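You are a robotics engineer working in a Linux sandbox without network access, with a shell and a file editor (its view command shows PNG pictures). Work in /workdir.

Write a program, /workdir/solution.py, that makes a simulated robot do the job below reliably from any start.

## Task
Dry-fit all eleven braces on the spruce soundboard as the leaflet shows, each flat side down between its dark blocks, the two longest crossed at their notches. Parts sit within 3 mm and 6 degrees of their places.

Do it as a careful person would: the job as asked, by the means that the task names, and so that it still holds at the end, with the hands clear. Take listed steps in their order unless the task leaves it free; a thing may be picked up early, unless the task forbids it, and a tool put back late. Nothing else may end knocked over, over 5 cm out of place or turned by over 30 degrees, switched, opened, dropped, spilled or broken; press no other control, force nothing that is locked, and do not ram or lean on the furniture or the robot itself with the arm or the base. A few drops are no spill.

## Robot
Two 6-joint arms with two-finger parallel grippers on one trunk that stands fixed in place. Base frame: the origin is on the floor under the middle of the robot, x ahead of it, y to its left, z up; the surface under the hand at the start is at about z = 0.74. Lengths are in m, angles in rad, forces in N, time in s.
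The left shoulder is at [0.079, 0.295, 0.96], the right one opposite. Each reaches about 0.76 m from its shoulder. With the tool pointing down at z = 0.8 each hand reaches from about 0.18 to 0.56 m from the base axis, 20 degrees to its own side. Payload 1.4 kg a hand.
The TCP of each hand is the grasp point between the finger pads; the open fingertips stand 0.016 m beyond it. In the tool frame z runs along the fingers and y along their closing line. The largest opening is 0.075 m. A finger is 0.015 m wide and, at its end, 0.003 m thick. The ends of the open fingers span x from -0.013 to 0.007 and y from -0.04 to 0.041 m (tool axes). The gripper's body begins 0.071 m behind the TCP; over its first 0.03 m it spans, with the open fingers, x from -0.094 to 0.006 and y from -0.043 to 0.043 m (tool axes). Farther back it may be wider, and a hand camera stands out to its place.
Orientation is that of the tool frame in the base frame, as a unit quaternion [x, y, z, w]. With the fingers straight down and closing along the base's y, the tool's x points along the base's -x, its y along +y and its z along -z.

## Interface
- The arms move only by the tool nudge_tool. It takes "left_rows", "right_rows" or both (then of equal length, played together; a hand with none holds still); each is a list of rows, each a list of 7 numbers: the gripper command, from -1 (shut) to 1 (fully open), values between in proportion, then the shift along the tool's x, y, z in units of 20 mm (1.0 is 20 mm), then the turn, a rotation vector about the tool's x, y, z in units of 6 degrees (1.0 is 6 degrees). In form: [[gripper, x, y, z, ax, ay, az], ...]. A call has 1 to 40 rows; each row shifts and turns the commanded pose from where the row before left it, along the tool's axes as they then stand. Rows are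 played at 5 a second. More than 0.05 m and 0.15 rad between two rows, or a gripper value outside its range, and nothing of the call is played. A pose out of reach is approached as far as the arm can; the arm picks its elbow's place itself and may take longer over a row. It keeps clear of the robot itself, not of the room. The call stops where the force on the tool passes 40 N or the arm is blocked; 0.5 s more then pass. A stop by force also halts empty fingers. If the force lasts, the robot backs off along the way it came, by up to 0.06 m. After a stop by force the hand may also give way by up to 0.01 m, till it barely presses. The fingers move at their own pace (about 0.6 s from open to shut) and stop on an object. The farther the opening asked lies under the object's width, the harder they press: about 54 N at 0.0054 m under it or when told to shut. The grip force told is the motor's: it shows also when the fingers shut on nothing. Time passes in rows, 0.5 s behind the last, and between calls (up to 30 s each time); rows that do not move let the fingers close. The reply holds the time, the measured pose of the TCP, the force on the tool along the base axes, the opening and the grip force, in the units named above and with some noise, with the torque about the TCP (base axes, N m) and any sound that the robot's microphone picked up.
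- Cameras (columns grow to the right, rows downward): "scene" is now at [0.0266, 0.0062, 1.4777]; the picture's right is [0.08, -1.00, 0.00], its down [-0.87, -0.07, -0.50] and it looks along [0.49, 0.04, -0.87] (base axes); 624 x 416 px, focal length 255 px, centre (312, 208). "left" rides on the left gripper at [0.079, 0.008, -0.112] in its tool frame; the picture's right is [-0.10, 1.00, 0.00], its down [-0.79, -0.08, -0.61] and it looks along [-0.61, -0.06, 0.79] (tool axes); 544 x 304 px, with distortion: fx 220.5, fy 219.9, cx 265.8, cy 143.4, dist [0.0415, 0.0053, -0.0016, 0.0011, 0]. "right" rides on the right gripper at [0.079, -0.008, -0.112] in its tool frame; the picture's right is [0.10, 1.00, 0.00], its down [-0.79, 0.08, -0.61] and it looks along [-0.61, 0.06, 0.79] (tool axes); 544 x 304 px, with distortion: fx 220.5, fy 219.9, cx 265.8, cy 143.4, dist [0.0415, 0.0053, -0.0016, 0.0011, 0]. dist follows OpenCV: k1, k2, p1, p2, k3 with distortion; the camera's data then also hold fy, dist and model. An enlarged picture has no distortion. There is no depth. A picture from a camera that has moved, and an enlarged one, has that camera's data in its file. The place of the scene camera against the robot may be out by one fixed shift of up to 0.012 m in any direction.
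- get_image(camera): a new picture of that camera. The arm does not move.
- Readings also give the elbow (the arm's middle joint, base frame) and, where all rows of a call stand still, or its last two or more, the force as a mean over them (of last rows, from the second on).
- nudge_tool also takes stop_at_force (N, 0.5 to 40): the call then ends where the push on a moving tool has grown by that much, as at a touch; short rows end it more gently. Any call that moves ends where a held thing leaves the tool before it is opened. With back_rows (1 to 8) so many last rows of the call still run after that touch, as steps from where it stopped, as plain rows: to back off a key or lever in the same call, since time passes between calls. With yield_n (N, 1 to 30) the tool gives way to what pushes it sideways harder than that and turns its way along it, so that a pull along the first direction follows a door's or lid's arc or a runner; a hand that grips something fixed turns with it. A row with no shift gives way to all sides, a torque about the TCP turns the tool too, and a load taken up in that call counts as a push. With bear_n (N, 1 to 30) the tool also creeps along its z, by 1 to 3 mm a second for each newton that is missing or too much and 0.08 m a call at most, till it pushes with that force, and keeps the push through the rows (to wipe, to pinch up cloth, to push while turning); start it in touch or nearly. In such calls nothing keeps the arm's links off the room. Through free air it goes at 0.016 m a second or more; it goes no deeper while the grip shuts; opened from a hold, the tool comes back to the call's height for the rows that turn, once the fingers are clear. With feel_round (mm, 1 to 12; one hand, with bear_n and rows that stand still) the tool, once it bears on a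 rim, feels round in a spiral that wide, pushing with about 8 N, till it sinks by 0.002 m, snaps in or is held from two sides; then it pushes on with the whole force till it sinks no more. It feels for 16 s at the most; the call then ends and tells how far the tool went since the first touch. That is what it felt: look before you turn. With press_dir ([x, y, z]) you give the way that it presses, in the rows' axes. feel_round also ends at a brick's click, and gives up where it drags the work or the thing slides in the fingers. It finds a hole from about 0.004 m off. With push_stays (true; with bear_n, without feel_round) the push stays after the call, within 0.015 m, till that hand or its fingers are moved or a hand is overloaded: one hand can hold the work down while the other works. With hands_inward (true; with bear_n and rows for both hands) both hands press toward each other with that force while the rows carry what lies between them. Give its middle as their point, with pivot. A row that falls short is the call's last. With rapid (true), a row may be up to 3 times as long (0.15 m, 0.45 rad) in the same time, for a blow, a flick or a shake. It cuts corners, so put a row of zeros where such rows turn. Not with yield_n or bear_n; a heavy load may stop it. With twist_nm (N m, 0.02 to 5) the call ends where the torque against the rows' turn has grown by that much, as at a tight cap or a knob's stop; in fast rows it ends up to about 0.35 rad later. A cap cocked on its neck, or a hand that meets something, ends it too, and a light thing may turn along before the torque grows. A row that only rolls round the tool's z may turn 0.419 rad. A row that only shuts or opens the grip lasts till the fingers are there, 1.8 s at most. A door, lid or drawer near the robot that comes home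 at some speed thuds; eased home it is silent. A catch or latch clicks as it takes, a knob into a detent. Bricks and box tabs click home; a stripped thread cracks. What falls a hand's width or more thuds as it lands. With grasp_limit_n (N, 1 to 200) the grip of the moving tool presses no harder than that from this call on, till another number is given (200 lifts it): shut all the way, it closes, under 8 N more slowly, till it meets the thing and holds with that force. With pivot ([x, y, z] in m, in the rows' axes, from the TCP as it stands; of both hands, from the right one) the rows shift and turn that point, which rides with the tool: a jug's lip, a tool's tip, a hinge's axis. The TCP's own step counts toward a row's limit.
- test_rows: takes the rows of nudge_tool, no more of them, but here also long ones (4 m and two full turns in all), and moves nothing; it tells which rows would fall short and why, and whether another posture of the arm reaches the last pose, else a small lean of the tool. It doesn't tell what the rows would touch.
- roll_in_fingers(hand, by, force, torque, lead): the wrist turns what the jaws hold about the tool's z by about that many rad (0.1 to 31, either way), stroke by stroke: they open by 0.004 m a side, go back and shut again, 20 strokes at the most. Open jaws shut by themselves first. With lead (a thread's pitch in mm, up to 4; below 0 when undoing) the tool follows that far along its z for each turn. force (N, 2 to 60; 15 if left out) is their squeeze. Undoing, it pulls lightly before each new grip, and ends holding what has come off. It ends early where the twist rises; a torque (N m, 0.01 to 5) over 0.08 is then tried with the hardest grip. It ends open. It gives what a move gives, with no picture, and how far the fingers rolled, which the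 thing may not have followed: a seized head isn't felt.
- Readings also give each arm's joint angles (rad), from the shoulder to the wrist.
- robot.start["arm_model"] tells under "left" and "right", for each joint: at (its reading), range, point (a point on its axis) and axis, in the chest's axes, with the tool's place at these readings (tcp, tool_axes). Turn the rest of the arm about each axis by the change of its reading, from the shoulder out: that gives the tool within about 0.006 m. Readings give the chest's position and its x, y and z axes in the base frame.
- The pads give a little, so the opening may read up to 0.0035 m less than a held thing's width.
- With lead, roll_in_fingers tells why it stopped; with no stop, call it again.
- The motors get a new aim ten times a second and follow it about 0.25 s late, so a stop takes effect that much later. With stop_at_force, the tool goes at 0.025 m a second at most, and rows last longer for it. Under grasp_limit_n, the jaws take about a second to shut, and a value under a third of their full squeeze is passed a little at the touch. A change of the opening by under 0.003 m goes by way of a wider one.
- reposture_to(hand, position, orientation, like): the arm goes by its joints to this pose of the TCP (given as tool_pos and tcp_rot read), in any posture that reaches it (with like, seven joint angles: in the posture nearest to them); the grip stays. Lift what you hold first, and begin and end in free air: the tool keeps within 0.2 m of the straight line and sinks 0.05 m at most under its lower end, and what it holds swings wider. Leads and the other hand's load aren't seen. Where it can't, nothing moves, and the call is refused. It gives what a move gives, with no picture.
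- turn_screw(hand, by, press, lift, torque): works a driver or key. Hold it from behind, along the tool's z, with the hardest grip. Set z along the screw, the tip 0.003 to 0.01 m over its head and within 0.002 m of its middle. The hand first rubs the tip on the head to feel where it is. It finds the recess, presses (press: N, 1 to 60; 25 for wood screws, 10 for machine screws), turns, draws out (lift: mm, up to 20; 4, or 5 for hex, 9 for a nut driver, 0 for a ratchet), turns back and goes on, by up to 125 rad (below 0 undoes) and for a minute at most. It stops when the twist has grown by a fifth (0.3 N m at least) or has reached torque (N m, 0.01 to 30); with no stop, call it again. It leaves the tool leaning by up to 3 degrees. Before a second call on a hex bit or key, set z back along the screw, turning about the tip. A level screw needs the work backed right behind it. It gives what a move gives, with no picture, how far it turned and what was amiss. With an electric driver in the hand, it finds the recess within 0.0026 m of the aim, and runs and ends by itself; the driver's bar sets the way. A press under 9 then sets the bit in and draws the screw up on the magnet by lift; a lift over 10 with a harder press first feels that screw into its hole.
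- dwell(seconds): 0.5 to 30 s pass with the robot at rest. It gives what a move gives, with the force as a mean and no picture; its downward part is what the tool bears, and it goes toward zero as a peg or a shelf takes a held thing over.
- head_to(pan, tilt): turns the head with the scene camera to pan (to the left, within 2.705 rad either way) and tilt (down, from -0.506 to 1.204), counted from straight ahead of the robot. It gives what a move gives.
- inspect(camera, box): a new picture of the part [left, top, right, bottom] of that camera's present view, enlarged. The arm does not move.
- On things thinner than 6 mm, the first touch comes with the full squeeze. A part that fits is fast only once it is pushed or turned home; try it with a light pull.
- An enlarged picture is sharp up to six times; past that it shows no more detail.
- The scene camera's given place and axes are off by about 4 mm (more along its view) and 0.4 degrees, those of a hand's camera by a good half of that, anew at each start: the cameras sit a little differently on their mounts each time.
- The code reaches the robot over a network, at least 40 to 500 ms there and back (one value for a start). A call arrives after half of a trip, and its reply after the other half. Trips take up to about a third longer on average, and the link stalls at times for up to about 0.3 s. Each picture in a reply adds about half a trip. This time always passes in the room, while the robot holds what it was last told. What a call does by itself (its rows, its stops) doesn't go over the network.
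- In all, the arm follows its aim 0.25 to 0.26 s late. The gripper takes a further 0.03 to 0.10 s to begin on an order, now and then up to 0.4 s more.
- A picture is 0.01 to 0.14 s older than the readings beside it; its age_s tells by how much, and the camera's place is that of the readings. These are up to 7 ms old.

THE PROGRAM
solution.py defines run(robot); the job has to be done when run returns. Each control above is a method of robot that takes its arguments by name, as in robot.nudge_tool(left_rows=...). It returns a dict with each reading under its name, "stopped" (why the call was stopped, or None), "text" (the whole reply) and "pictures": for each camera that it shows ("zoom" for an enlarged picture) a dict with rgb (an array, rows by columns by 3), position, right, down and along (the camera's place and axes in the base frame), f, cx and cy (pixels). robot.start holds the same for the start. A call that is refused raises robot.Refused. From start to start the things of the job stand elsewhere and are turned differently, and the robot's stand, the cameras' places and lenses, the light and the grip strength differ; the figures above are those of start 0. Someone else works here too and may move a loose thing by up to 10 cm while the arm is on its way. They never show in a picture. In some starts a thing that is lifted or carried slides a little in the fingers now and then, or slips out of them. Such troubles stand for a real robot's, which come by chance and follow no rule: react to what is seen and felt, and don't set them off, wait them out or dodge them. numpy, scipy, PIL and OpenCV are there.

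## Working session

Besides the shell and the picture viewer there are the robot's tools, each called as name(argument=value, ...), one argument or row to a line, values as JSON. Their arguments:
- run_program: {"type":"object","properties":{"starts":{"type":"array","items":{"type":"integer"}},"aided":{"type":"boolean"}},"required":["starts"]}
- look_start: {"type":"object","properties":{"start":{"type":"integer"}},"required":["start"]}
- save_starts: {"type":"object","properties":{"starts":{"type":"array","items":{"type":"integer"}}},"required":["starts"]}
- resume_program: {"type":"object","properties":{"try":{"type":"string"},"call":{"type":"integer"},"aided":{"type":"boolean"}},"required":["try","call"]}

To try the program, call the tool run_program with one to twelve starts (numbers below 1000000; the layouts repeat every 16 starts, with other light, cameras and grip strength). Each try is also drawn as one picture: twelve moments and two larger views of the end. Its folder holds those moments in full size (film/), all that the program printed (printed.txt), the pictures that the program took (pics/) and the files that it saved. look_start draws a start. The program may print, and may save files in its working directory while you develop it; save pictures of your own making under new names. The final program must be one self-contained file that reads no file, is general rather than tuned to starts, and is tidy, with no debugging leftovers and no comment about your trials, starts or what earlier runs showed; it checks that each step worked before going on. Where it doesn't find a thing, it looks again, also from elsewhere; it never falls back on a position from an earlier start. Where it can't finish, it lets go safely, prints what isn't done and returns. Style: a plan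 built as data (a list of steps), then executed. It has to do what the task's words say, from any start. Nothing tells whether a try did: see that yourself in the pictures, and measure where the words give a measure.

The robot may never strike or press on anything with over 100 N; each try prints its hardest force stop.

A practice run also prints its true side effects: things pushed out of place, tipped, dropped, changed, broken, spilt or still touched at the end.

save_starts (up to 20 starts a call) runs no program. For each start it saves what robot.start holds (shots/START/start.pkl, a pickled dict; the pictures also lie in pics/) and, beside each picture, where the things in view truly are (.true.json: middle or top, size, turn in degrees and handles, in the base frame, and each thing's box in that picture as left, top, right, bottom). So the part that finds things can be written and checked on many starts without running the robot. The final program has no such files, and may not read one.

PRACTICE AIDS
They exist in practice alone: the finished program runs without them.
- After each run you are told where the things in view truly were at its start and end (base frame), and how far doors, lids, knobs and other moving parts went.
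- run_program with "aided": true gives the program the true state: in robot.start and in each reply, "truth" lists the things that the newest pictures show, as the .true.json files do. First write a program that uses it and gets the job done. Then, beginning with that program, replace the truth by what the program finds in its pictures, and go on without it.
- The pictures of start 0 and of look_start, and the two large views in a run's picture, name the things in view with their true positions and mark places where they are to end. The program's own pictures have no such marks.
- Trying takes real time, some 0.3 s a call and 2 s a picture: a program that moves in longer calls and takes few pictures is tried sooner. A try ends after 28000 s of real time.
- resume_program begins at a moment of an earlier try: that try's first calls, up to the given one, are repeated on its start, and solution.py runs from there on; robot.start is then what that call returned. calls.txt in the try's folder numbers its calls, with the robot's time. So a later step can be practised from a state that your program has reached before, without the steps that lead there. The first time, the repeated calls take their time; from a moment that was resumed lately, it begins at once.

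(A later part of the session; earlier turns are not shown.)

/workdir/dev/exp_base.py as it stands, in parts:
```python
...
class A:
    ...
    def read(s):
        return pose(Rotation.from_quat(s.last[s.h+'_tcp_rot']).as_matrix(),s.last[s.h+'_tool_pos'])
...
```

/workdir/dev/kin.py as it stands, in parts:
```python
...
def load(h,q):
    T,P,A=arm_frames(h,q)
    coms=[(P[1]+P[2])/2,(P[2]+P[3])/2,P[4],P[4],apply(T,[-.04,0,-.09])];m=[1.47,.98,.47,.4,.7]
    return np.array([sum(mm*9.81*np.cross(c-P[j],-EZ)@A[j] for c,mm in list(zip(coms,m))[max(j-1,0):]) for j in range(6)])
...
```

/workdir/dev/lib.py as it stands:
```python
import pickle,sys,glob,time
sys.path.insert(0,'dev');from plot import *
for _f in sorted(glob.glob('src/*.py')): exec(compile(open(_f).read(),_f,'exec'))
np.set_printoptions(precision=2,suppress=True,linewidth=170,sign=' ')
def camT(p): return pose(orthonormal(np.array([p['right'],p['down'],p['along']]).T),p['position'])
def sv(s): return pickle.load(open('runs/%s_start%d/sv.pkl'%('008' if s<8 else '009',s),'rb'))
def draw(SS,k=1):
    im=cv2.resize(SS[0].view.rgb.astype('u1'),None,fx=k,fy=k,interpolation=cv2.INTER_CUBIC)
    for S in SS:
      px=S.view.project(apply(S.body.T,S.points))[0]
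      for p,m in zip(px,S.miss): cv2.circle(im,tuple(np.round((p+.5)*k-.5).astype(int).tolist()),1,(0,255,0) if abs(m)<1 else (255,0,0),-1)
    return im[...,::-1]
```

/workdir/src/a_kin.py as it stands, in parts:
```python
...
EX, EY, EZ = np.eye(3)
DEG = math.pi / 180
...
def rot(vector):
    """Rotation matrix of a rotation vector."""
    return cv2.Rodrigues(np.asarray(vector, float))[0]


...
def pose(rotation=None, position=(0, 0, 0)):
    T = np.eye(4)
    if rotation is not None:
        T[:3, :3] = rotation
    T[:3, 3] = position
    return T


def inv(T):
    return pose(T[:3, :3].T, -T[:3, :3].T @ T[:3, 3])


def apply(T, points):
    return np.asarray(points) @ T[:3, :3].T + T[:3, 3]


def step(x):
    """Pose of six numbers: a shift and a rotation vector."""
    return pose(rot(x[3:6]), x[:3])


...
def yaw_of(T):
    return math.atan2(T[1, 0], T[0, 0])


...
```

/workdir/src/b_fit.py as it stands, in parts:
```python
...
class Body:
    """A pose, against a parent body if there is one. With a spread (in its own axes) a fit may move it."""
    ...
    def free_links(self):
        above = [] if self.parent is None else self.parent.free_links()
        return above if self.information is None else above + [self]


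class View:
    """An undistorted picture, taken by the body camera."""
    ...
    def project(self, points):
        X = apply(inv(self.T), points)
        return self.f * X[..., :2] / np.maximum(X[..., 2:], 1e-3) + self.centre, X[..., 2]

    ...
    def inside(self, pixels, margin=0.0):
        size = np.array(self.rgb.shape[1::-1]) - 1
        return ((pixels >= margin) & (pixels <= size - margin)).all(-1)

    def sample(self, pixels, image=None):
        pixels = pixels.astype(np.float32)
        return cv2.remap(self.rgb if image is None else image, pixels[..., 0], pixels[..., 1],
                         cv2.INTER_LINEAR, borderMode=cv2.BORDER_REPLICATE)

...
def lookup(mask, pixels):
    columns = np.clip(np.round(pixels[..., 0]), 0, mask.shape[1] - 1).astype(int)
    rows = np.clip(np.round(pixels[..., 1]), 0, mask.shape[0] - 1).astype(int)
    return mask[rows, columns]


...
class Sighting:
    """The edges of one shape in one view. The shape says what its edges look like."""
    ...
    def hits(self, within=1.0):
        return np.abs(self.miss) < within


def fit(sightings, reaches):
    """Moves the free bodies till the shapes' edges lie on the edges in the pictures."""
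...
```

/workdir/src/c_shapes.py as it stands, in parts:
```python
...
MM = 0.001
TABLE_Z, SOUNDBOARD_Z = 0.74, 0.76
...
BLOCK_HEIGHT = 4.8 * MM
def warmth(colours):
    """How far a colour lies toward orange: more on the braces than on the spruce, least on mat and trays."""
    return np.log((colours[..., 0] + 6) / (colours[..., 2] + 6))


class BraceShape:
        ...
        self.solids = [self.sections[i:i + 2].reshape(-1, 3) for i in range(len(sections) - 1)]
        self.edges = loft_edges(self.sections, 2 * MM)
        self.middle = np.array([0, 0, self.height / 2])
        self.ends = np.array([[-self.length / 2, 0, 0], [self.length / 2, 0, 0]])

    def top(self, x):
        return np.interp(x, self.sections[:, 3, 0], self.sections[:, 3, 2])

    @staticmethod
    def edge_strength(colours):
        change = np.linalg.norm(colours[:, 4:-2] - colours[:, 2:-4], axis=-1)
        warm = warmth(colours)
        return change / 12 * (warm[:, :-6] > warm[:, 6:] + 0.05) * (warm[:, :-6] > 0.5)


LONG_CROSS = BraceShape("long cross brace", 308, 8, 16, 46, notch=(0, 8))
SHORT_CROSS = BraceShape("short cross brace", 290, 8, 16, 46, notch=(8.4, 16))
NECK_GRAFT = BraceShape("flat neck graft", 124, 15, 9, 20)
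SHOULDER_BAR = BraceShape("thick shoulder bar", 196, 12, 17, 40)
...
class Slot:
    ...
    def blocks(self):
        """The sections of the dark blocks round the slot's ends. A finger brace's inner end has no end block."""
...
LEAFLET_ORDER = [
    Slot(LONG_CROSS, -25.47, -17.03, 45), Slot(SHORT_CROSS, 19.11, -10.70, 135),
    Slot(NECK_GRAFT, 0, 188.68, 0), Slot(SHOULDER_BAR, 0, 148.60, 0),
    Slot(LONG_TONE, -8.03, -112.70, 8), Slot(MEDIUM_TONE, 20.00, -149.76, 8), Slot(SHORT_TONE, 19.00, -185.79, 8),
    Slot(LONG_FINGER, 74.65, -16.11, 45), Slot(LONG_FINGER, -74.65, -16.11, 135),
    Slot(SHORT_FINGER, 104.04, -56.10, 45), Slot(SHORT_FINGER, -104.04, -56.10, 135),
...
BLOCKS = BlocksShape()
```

View /workdir/dev/a.png

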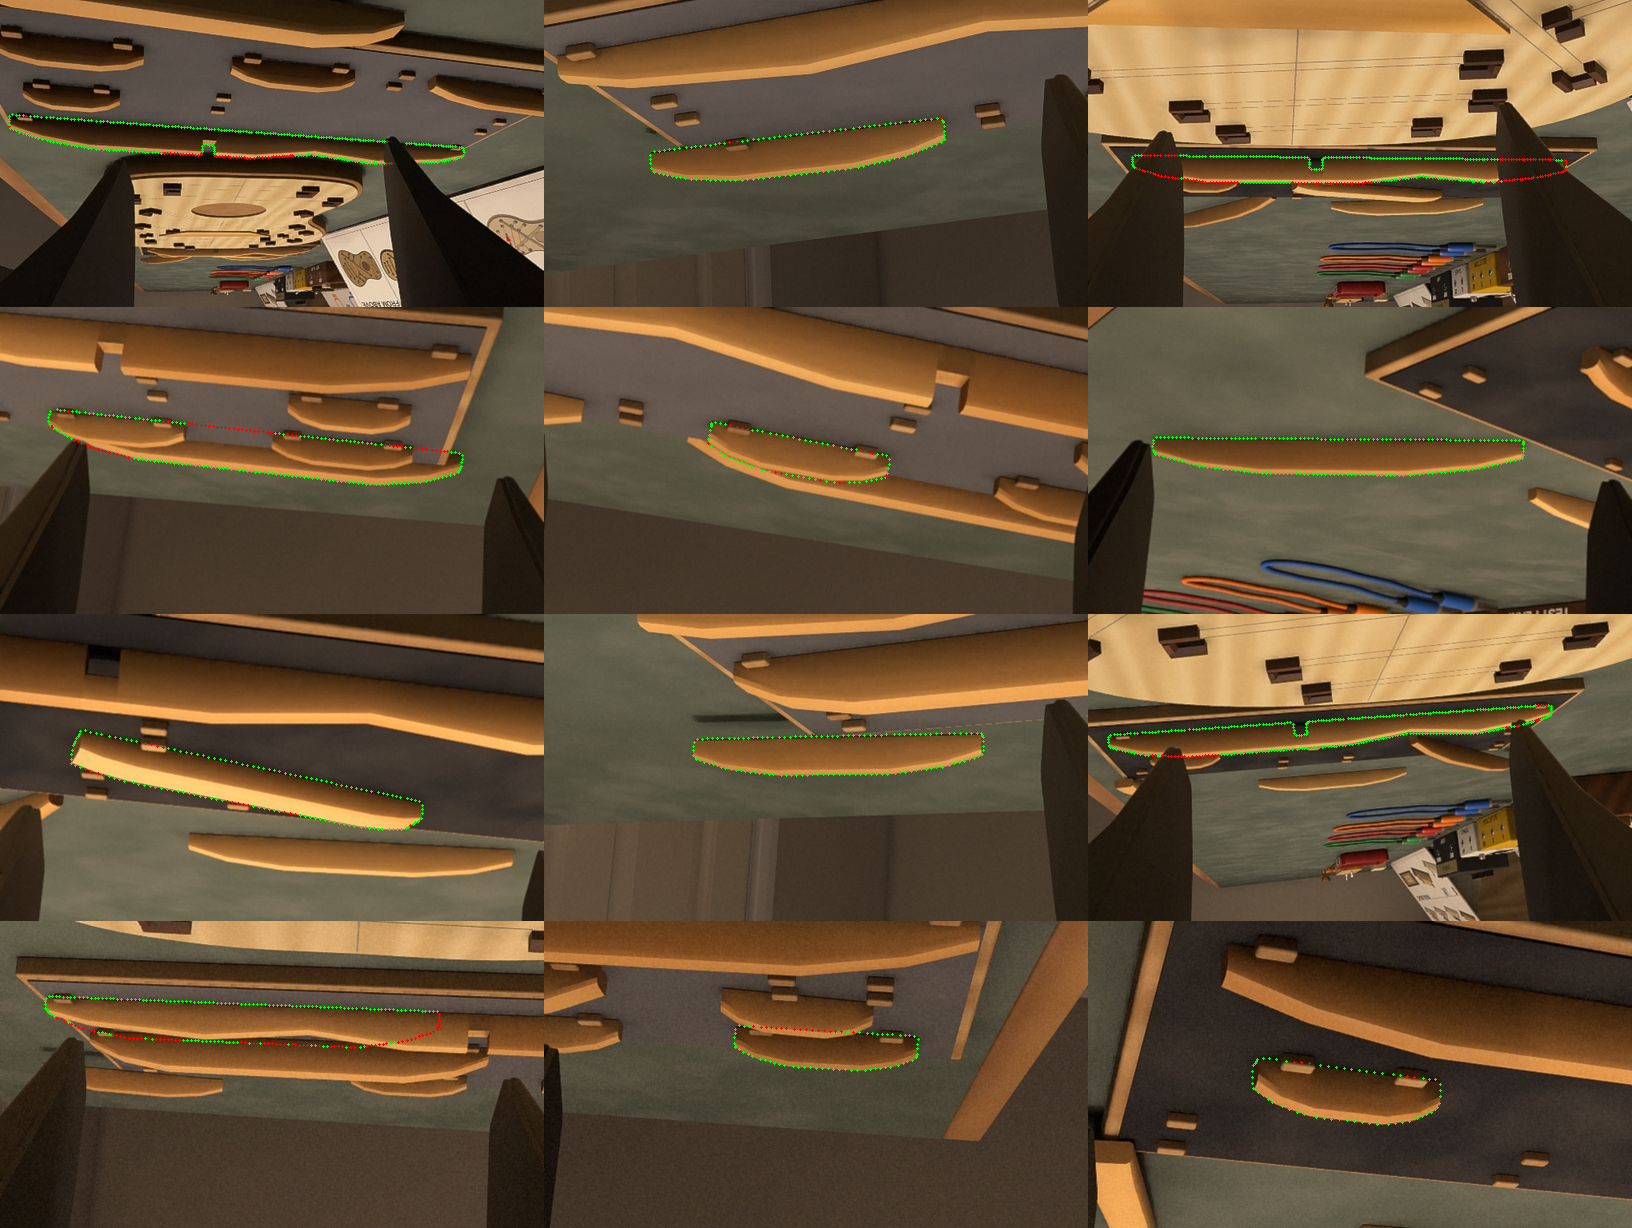

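View /workdir/dev/b.png

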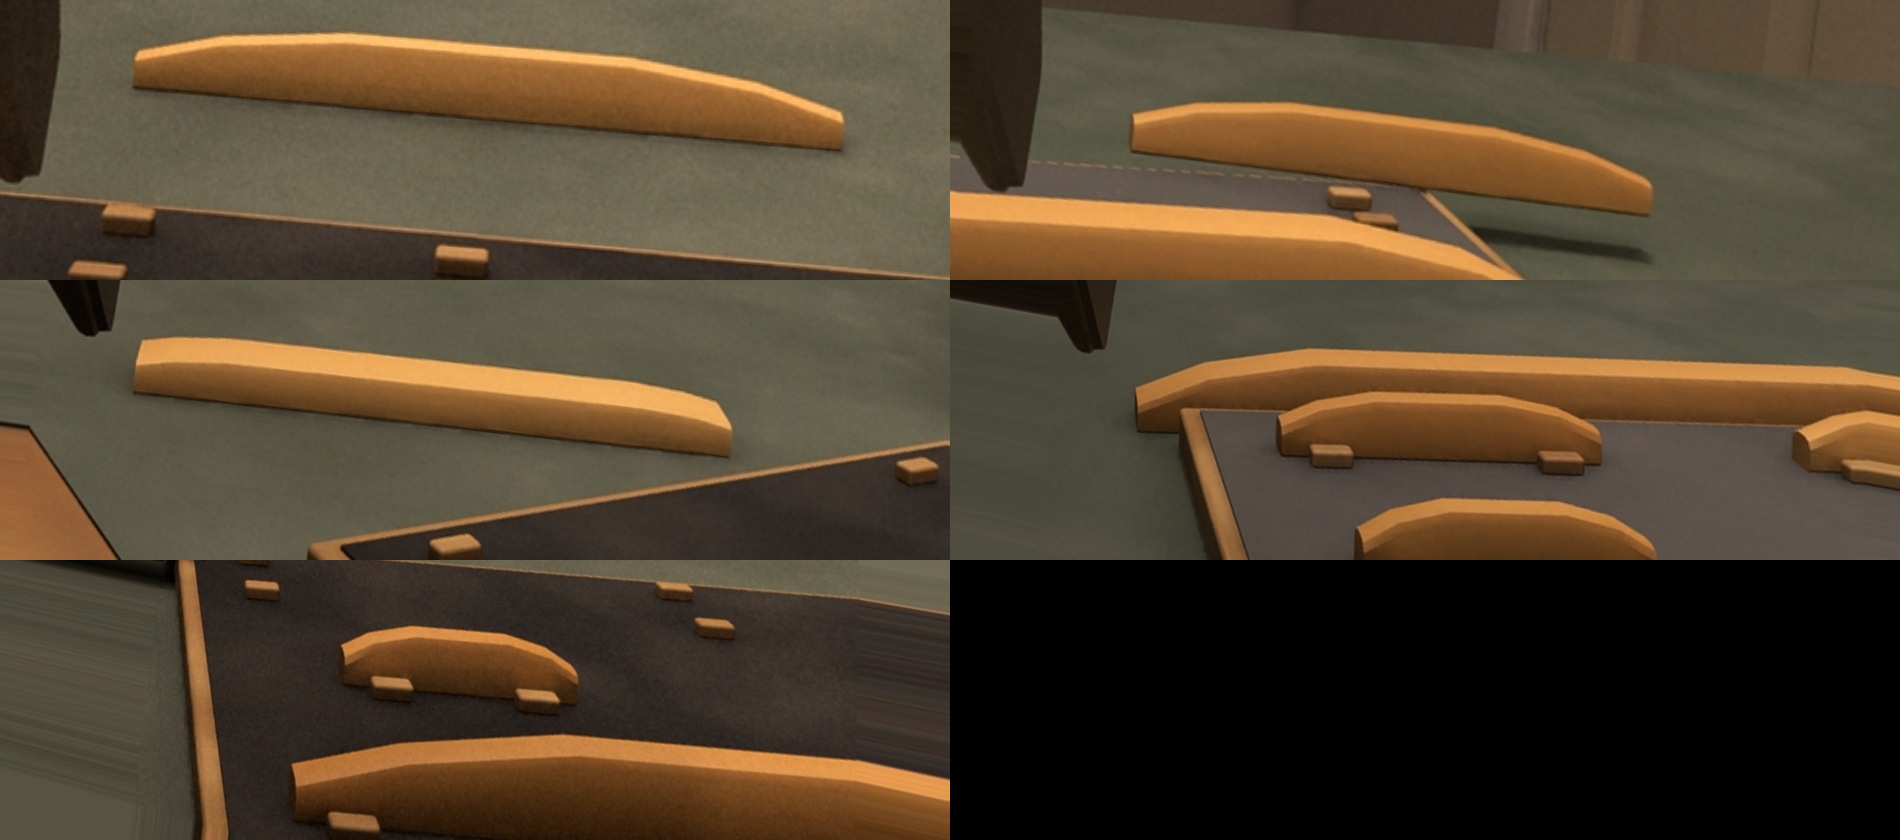

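```bash
cd /workdir && cat >> dev/lib.py <<'E'
import json,os
for _f in('dev/a.png','dev/b.png'):
    if os.path.exists(_f): os.remove(_f)
def truth(s):
    th={}
    for t in sv(s)['truth']+[t for c in['scene','left','right'] for t in json.load(open(f'shots/{s}/pics/000_{c}.true.json'))['things']]:
        if not any(u['name']==t['name'] and np.linalg.norm(np.subtract(u['centre'],t['centre']))<.01 for u in th.values()): th[len(th)]=t
    return list(th.values())
E
python3 - <<'E'
exec(open('/workdir/dev/lib.py').read())
for s in range(16):
    T=truth(s);print(s,len(T),[(t['name'][:9],t['centre'],t['yaw']) for t in T if 'sound' in t['name'] or 'leaf' in t['name']])
print([(t['name'],t['size']) for t in T if 'board' in t['name'] or 'leaf' in t['name']])
E
```

```text
0 15 [('spruce so', [0.405, 0.05, 0.752], -90.0), ('bracing l', [0.697, 0.024, 0.873], -91.0)]
1 14 [('spruce so', [0.455, 0.05, 0.752], -90.0)]
2 14 [('spruce so', [0.455, -0.05, 0.752], -90.0)]
3 13 []
4 14 [('spruce so', [0.455, 0.0, 0.752], -90.0)]
5 13 []
6 14 [('spruce so', [0.455, 0.1, 0.752], -90.0)]
7 13 []
8 14 [('spruce so', [0.505, 0.0, 0.752], -90.0)]
9 14 [('spruce so', [0.405, -0.05, 0.752], -90.0)]
10 14 [('spruce so', [0.455, 0.05, 0.752], -90.0)]
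11 13 []
12 14 [('spruce so', [0.505, -0.05, 0.752], -90.0)]
13 14 [('spruce so', [0.455, 0.0, 0.752], -90.0)]
14 14 [('spruce so', [0.455, 0.1, 0.752], -90.0)]
15 14 [('spruce so', [0.405, 0.0, 0.752], -90.0)]
[('grey brace board', [0.146, 0.32, 0.014]), ('black brace board', [0.146, 0.32, 0.014]), ('spruce soundboard', [0.45, 0.329, 0.025])]
```

```bash
cd /workdir && cat >> src/b_fit.py <<'E'


def hunt(sightings, mover, spread):
    """Rough search, ahead of a fit, for the pose of mover that lays the shapes on the blobs they make."""
    random, spread = np.random.default_rng(0), np.asarray(spread)
    tries = random.normal(size=(4000, 6))
    tries[0] = 0
    clues = [s.shape.blobs(s.view) * (s.hidden == 0) for s in sightings]
    for stage in range(7):
        turns = Rotation.from_rotvec(tries[:, 3:] * spread[3:]).as_matrix()
        score = -0.002 * np.square(tries).sum(1)
        for s, clue in zip(sightings, clues):
            X = apply(inv(mover.T) @ s.body.T, s.shape.middles) @ turns.transpose(0, 2, 1)
            pixels, _ = s.view.project(apply(mover.T, X + (tries[:, :3] * spread[:3])[:, None]))
            score += (lookup(clue, pixels) * s.view.inside(pixels)).mean(1)
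        best = tries[np.argsort(-score)[:25]]
        tries = np.vstack([best, np.repeat(best, 32, 0) + random.normal(size=(800, 6)) * 0.35 * 0.65 ** stage])
    change = step(best[0] * spread)
    mover.local = mover.local @ (change if mover in sightings[0].body.free_links() else inv(change))


def blurred(image, sigma):
    return cv2.GaussianBlur(image.astype(np.float32), (0, 0), sigma)
E
python3 - <<'E'
s=open('/workdir/src/c_shapes.py').read()
s=s.replace('''    @staticmethod
    def edge_strength(colours):
        green =''','''    @staticmethod
    def blobs(view):
        red, green = view.rgb[..., 0], view.rgb[..., 1]
        around = cv2.morphologyEx(green, cv2.MORPH_CLOSE, np.ones((21, 21)))
        dark = (green < 0.55 * around) & (around > 50) & (red > 1.2 * green) & (view.hidden == 0)
        return blurred(dark, 2.5) - blurred(dark, 10)

    @staticmethod
    def edge_strength(colours):
        green =''')
open('/workdir/src/c_shapes.py','w').write(s)
E
cat > src/d_survey.py <<'E'

# ---------------------------------------------------------------- finding things in the scene picture

class Grid:
    """A raster over the table, seen from above: rows run along x, columns along y."""
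    LOW, HIGH = np.array([0.1, -0.8]), np.array([0.96, 0.8])

    def __init__(self, cell):
        self.cell = cell
        self.shape = tuple(np.round((self.HIGH - self.LOW) / cell).astype(int))

    def places(self, z):
        xy = np.stack(np.indices(self.shape), -1) * self.cell + self.LOW
        return np.dstack([xy, np.full(self.shape, z)])

    def pixels(self, points):
        return ((np.asarray(points)[..., :2] - self.LOW) / self.cell)[..., ::-1]

    def photo(self, view, image, z):
        pixels, _ = view.project(self.places(z))
        return view.sample(pixels, image.astype(np.float32)) * view.inside(pixels)

    def matches(self, image, points, weights, angles):
        """For a pattern of weighted points: the best score at each cell, and the angle that gives it."""
        pad = int(np.linalg.norm(points, axis=1).max() / self.cell) + 1
        padded = np.pad(image.astype(np.float32), pad)
        best, best_angle = np.full(self.shape, -np.inf, np.float32), np.zeros(self.shape)
        for angle in angles:
            cells = np.round((points @ rot(angle * EZ).T)[:, :2] / self.cell).astype(int) + pad
            score = sum(float(weight) * padded[i:i + self.shape[0], j:j + self.shape[1]]
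                        for (i, j), weight in zip(cells, weights))
            best_angle[score > best] = angle
            best = np.maximum(best, score)
        return best, best_angle

    def peak(self, score, angle, z):
        cell = np.unravel_index(score.argmax(), self.shape)
        return pose(rot(angle[cell] * EZ), (*(np.array(cell) * self.cell + self.LOW), z))


def on_table(shift, turn):
    """The spread of a thing that can only slide and turn on what it lies on."""
    return [shift, shift, 1e-5, 1e-5, 1e-5, turn]


def find_soundboard(view):
    """The soundboard's rough pose, from the pattern of its blocks."""
    grid = Grid(4 * MM)
    dark = grid.photo(view, blurred(BLOCKS.blobs(view), 4), SOUNDBOARD_Z + BLOCK_HEIGHT / 2)
    ends = np.vstack([apply(slot.local, slot.shape.ends) for slot in LEAFLET_ORDER])
    score, angle = grid.matches(np.minimum(dark, 0.12), ends, np.ones(len(ends)), np.arange(0, 360, 2.5) * DEG)
    body = Body(grid.peak(score, angle, SOUNDBOARD_Z), on_table(0.05, 0.2))
    hunt([Sighting(view, BLOCKS, body)], body, on_table(4 * MM, 0.02))
    return body.T
E
cat > dev/t1.py <<'E'
exec(open('dev/lib.py').read())
acc=[];tops=[]
for s in range(16):
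    D=sv(s);m=D['mosaic'];v=View(m,Body(camT(m),[.004,.004,.008,.007,.007,.007]));t0=time.time()
    B=Body(find_soundboard(v),on_table(.05,.2))
    S=Sighting(v,BLOCKS,B);fit([S],[6,4,3,2,2])
    X,Y=np.meshgrid(np.arange(.2,-.2,-.0005),np.arange(.25,-.25,-.0005),indexing='ij')
    acc.append(v.sample(v.project(apply(B.T,np.stack([X,Y,0*X],-1)))[0]))
    X,Y=np.meshgrid(np.arange(.92,.16,-.003),np.arange(.75,-.75,-.003),indexing='ij')
    tops.append(v.sample(v.project(np.stack([X,Y,0*X+.745],-1))[0],cv2.GaussianBlur(v.rgb,(0,0),1.2)).astype('u1')[...,::-1])
    print(s,'%.1fs %.2f %.2f'%(time.time()-t0,S.hits().mean(),S.hits(.4).mean()),B.T[:3,3]*1e3,round(yaw_of(B.T)*1e3))
im=np.mean(acc,0);np.save('dev/board.npy',im);im=im.astype('u1')[...,::-1]
cv2.imwrite('dev/b.png',im);grid(tops,4)
E
time python3 dev/t1.py
```

```text
0 0.8s 0.99 0.82 [ 411.21   43.29  759.99] 1
1 0.7s 0.99 0.83 [ 454.35   50.59  760.  ] -1
2 0.7s 1.00 0.85 [459.77 -51.63 760.  ] 1
3 0.6s 0.99 0.86 [ 561.81   50.23  760.  ] -4
4 0.6s 0.99 0.84 [456.78  -7.9  760.01] -1
5 0.7s 0.99 0.86 [ 513.89  102.85  760.  ] 1
6 0.7s 0.99 0.84 [ 459.82   99.57  760.  ] -1
7 0.7s 1.00 0.86 [ 501.36   53.36  760.  ] 3
8 0.7s 0.99 0.84 [507.25  -3.36 760.  ] 1
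9 0.7s 1.00 0.83 [411.55 -54.66 760.  ] -5
10 0.6s 0.99 0.83 [ 466.86   53.07  760.  ] -5
11 0.6s 1.00 0.87 [509.26 -92.4  760.  ] -1
12 0.7s 0.99 0.82 [504.01 -46.9  760.  ] -1
13 0.6s 0.99 0.85 [460.67  -0.52 760.  ] -1
14 0.6s 0.99 0.87 [ 460.46  101.51  760.  ] 6
15 0.5s 0.99 0.83 [ 410.08    5.56  760.  ] -1
real	0m11.415s
user	0m10.897s
sys	0m0.807s
```

View /workdir/dev/a.png

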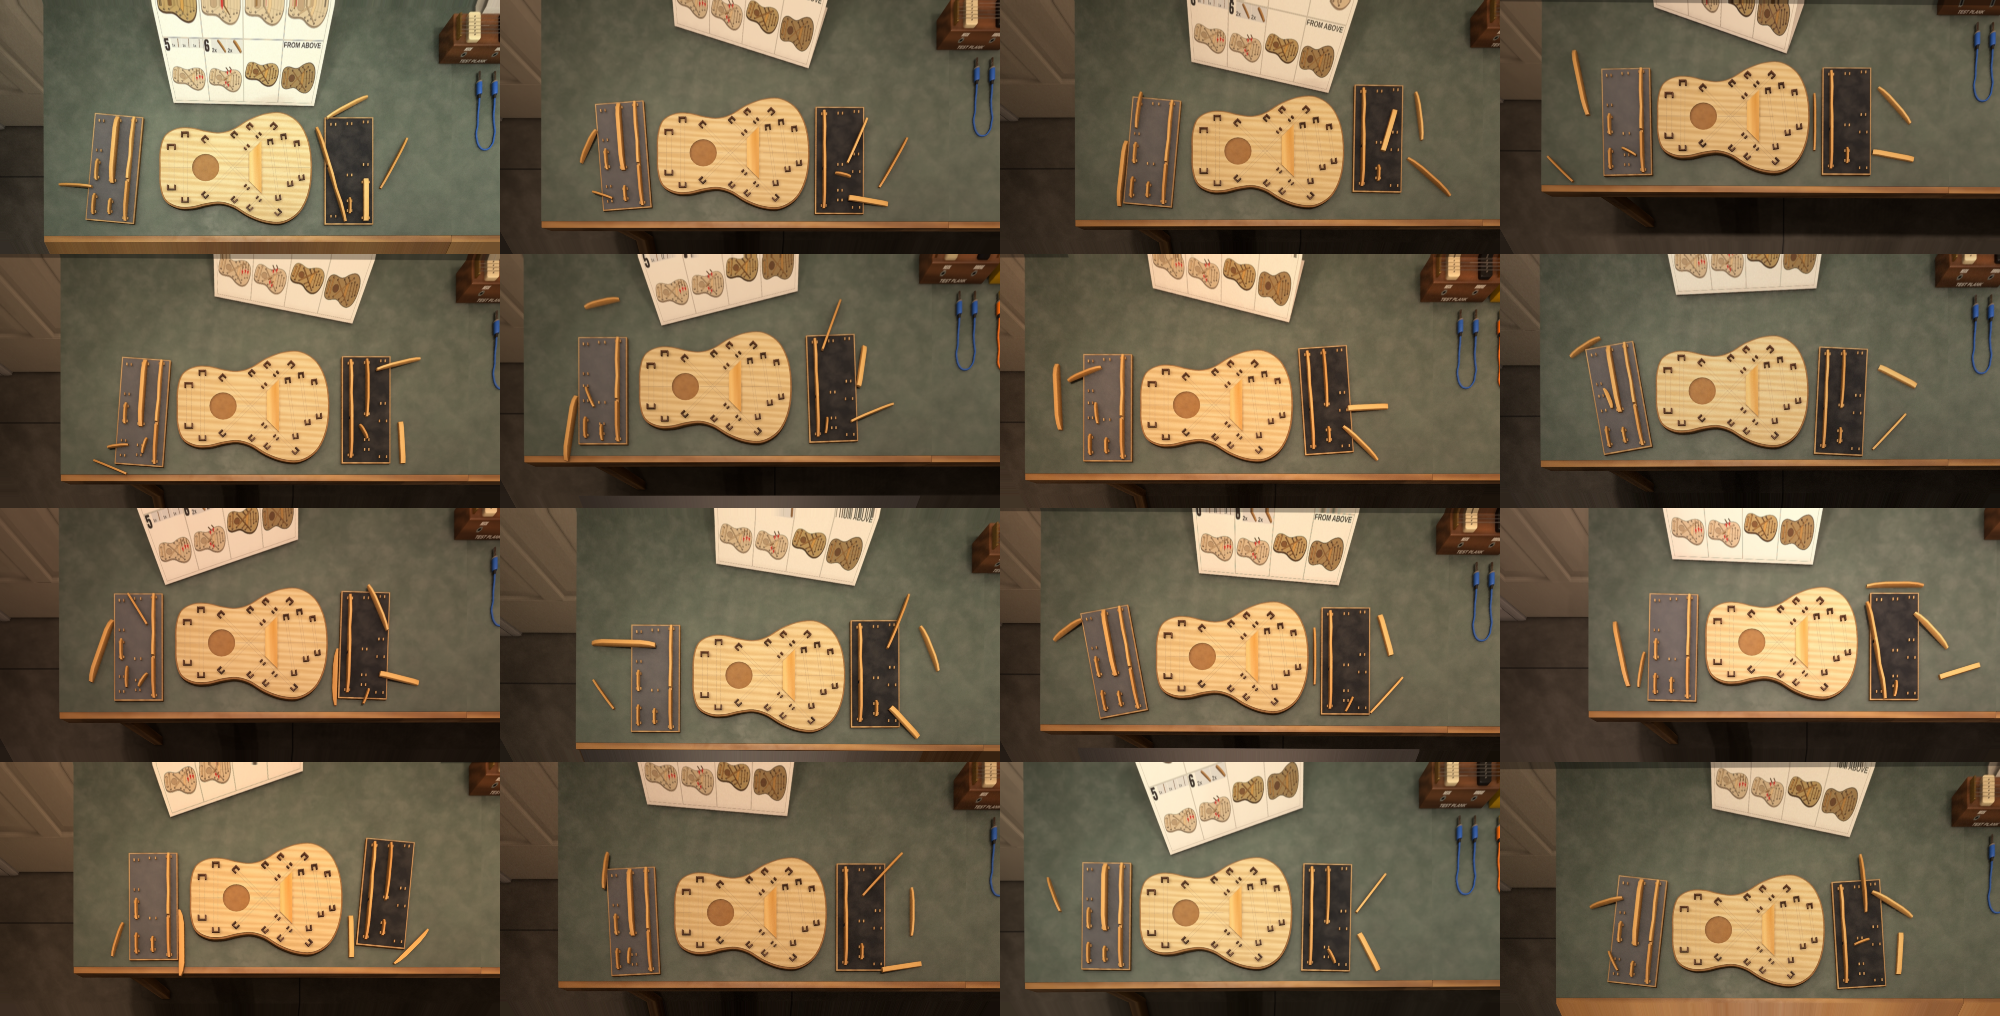

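View /workdir/dev/b.png

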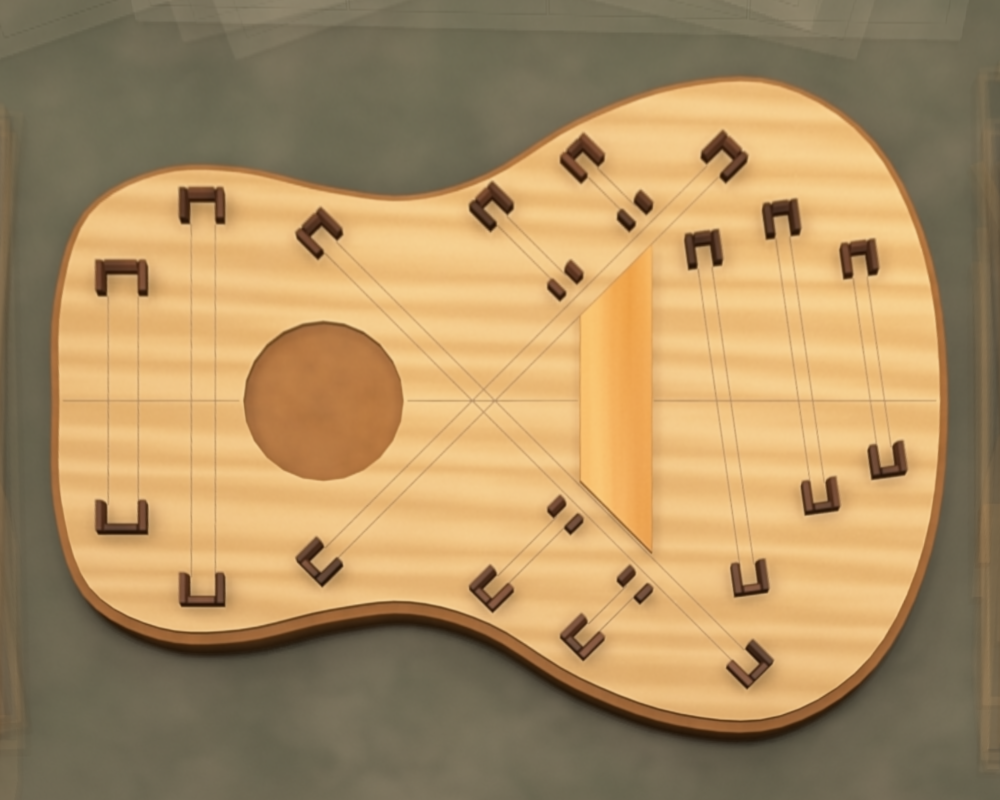

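```bash
cd /workdir && cat > dev/t2.py <<'E'
exec(open('dev/lib.py').read())
H={};acc={'grey':[],'blac':[]}
for s in range(16):
    T=truth(s);D=sv(s);m=D['mosaic'];v=View(m,Body(camT(m),[.004,.004,.008,.007,.007,.007]))
    B=Body(find_soundboard(v),on_table(.05,.2));S=Sighting(v,BLOCKS,B);fit([S],[6,4,3,2,2])
    Bt=pose(None,[round((B.T[0,3]-.005)/.05)*.05+.005,round(B.T[1,3]/.05)*.05,.76]);C=B.T@inv(Bt)
    def st(P):
        c=v.sample(v.project(np.array(P)[None])[0])[0];l=np.log(c+6);return np.median(np.c_[warmth(c),l[:,1]-(l[:,0]+l[:,2])/2,c[:,0]/100],0)
    out={}
    for b in T:
        if 'brace board' not in b['name']: continue
        F=pose(rot(((b['yaw']+180)%180-90)*DEG*EZ),b['centre'][:2]+[.75])
        X,Y=np.meshgrid(np.arange(-.17,.17,.0004),np.arange(.08,-.08,-.0004));P=apply(C@F,np.stack([X,Y,0*X],-1));acc[b['name'][:4]].append(v.sample(v.project(P)[0]));out[b['name'][:4]]=st(P[50:-50:9,50:-50:9].reshape(-1,3))
        for t in T:
            if 'board' in t['name'] or 'leaf' in t['name']: continue
            p=apply(inv(F),t['centre'])
            if abs(p[1])<.07 and abs(p[0])<.16 and abs((t['yaw']-b['yaw'])%180-90)<1.5: H.setdefault((b['name'][:4],t['name'],round(p[0]/.04)),[]).append(p[:2])
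    out['mat']=st(apply(B.T,[[-.15,y,-.02] for y in np.linspace(0,.2,30)]));out['spr']=st(apply(B.T,[[x,.17,0] for x in np.linspace(-.08,.08,30)]))
    w=np.array([st(apply(C,[np.array(t['centre'])+[0,0,t['size'][2]/2-.001]])) for t in T if 'board' not in t['name'] and 'leaf' not in t['name']]);out['bmin']=w.min(0);out['bmax']=w.max(0)
    if s%2==0: print(s,*['%s%s'%kv for kv in out.items()])
for k,a in H.items(): print(k,len(a),np.median(a,0)*1e3)
grid([np.median(a,0).astype('u1')[...,::-1] for a in acc.values()],1)
E
python3 dev/t2.py
```

```text
0 grey[ 0.13  0.02  1.05] blac[ 0.15  0.02  0.6 ] mat[ 0.14  0.1   1.21] spr[ 0.5   0.12  2.42] bmin[ 0.63  0.12  2.04] bmax[ 1.01  0.18  2.55]
2 grey[ 0.26 -0.    0.98] blac[ 0.31 -0.    0.54] mat[ 0.29  0.08  1.06] spr[ 0.66  0.1   2.19] bmin[ 0.81  0.11  2.04] bmax[ 1.06  0.14  2.44]
4 grey[ 0.27 -0.01  1.04] blac[ 0.31 -0.01  0.57] mat[ 0.29  0.08  1.18] spr[ 0.64  0.1   2.38] bmin[ 0.83  0.11  2.03] bmax[ 1.11  0.14  2.53]
6 grey[ 0.31 -0.01  1.1 ] blac[ 0.36 -0.01  0.6 ] mat[ 0.34  0.07  1.19] spr[ 0.7   0.1   2.44] bmin[ 0.83  0.11  2.26] bmax[ 1.1   0.15  2.55]
8 blac[ 0.34 -0.03  0.57] grey[ 0.29 -0.03  1.  ] mat[ 0.32  0.06  1.11] spr[ 0.7   0.08  2.29] bmin[ 0.82  0.1   2.18] bmax[ 1.18  0.13  2.54]
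10 grey[ 0.28 -0.01  1.04] blac[ 0.31 -0.01  0.59] mat[ 0.3   0.07  1.19] spr[ 0.66  0.09  2.45] bmin[ 0.79  0.1   2.2 ] bmax[ 1.08  0.14  2.55]
12 grey[ 0.33 -0.01  1.12] blac[ 0.37 -0.01  0.59] mat[ 0.35  0.08  1.22] spr[ 0.73  0.1   2.5 ] bmin[ 0.86  0.1   2.3 ] bmax[ 1.16  0.16  2.55]
14 grey[ 0.18 -0.    1.06] blac[ 0.21 -0.    0.56] mat[ 0.2   0.08  1.16] spr[ 0.57  0.1   2.41] bmin[ 0.82  0.12  2.18] bmax[ 1.    0.14  2.55]
('grey', 'long cross brace', 0) 16 [  0.   -48.01]
('grey', 'thick shoulder bar', 1) 8 [52.09 -0.04]
('grey', 'short finger brace', -3) 11 [-115.    0.]
('grey', 'long finger brace', 0) 13 [-10.  48.]
('grey', 'long finger brace', -3) 12 [-111.93   48.03]
('blac', 'short finger brace', -3) 8 [-105.      0.08]
('blac', 'flat neck graft', -2) 1 [-88. -48.]
('blac', 'short cross brace', 0) 14 [  0.08  48.01]
('blac', 'long tone bar', 2) 5 [ 62.07   0.  ]
```

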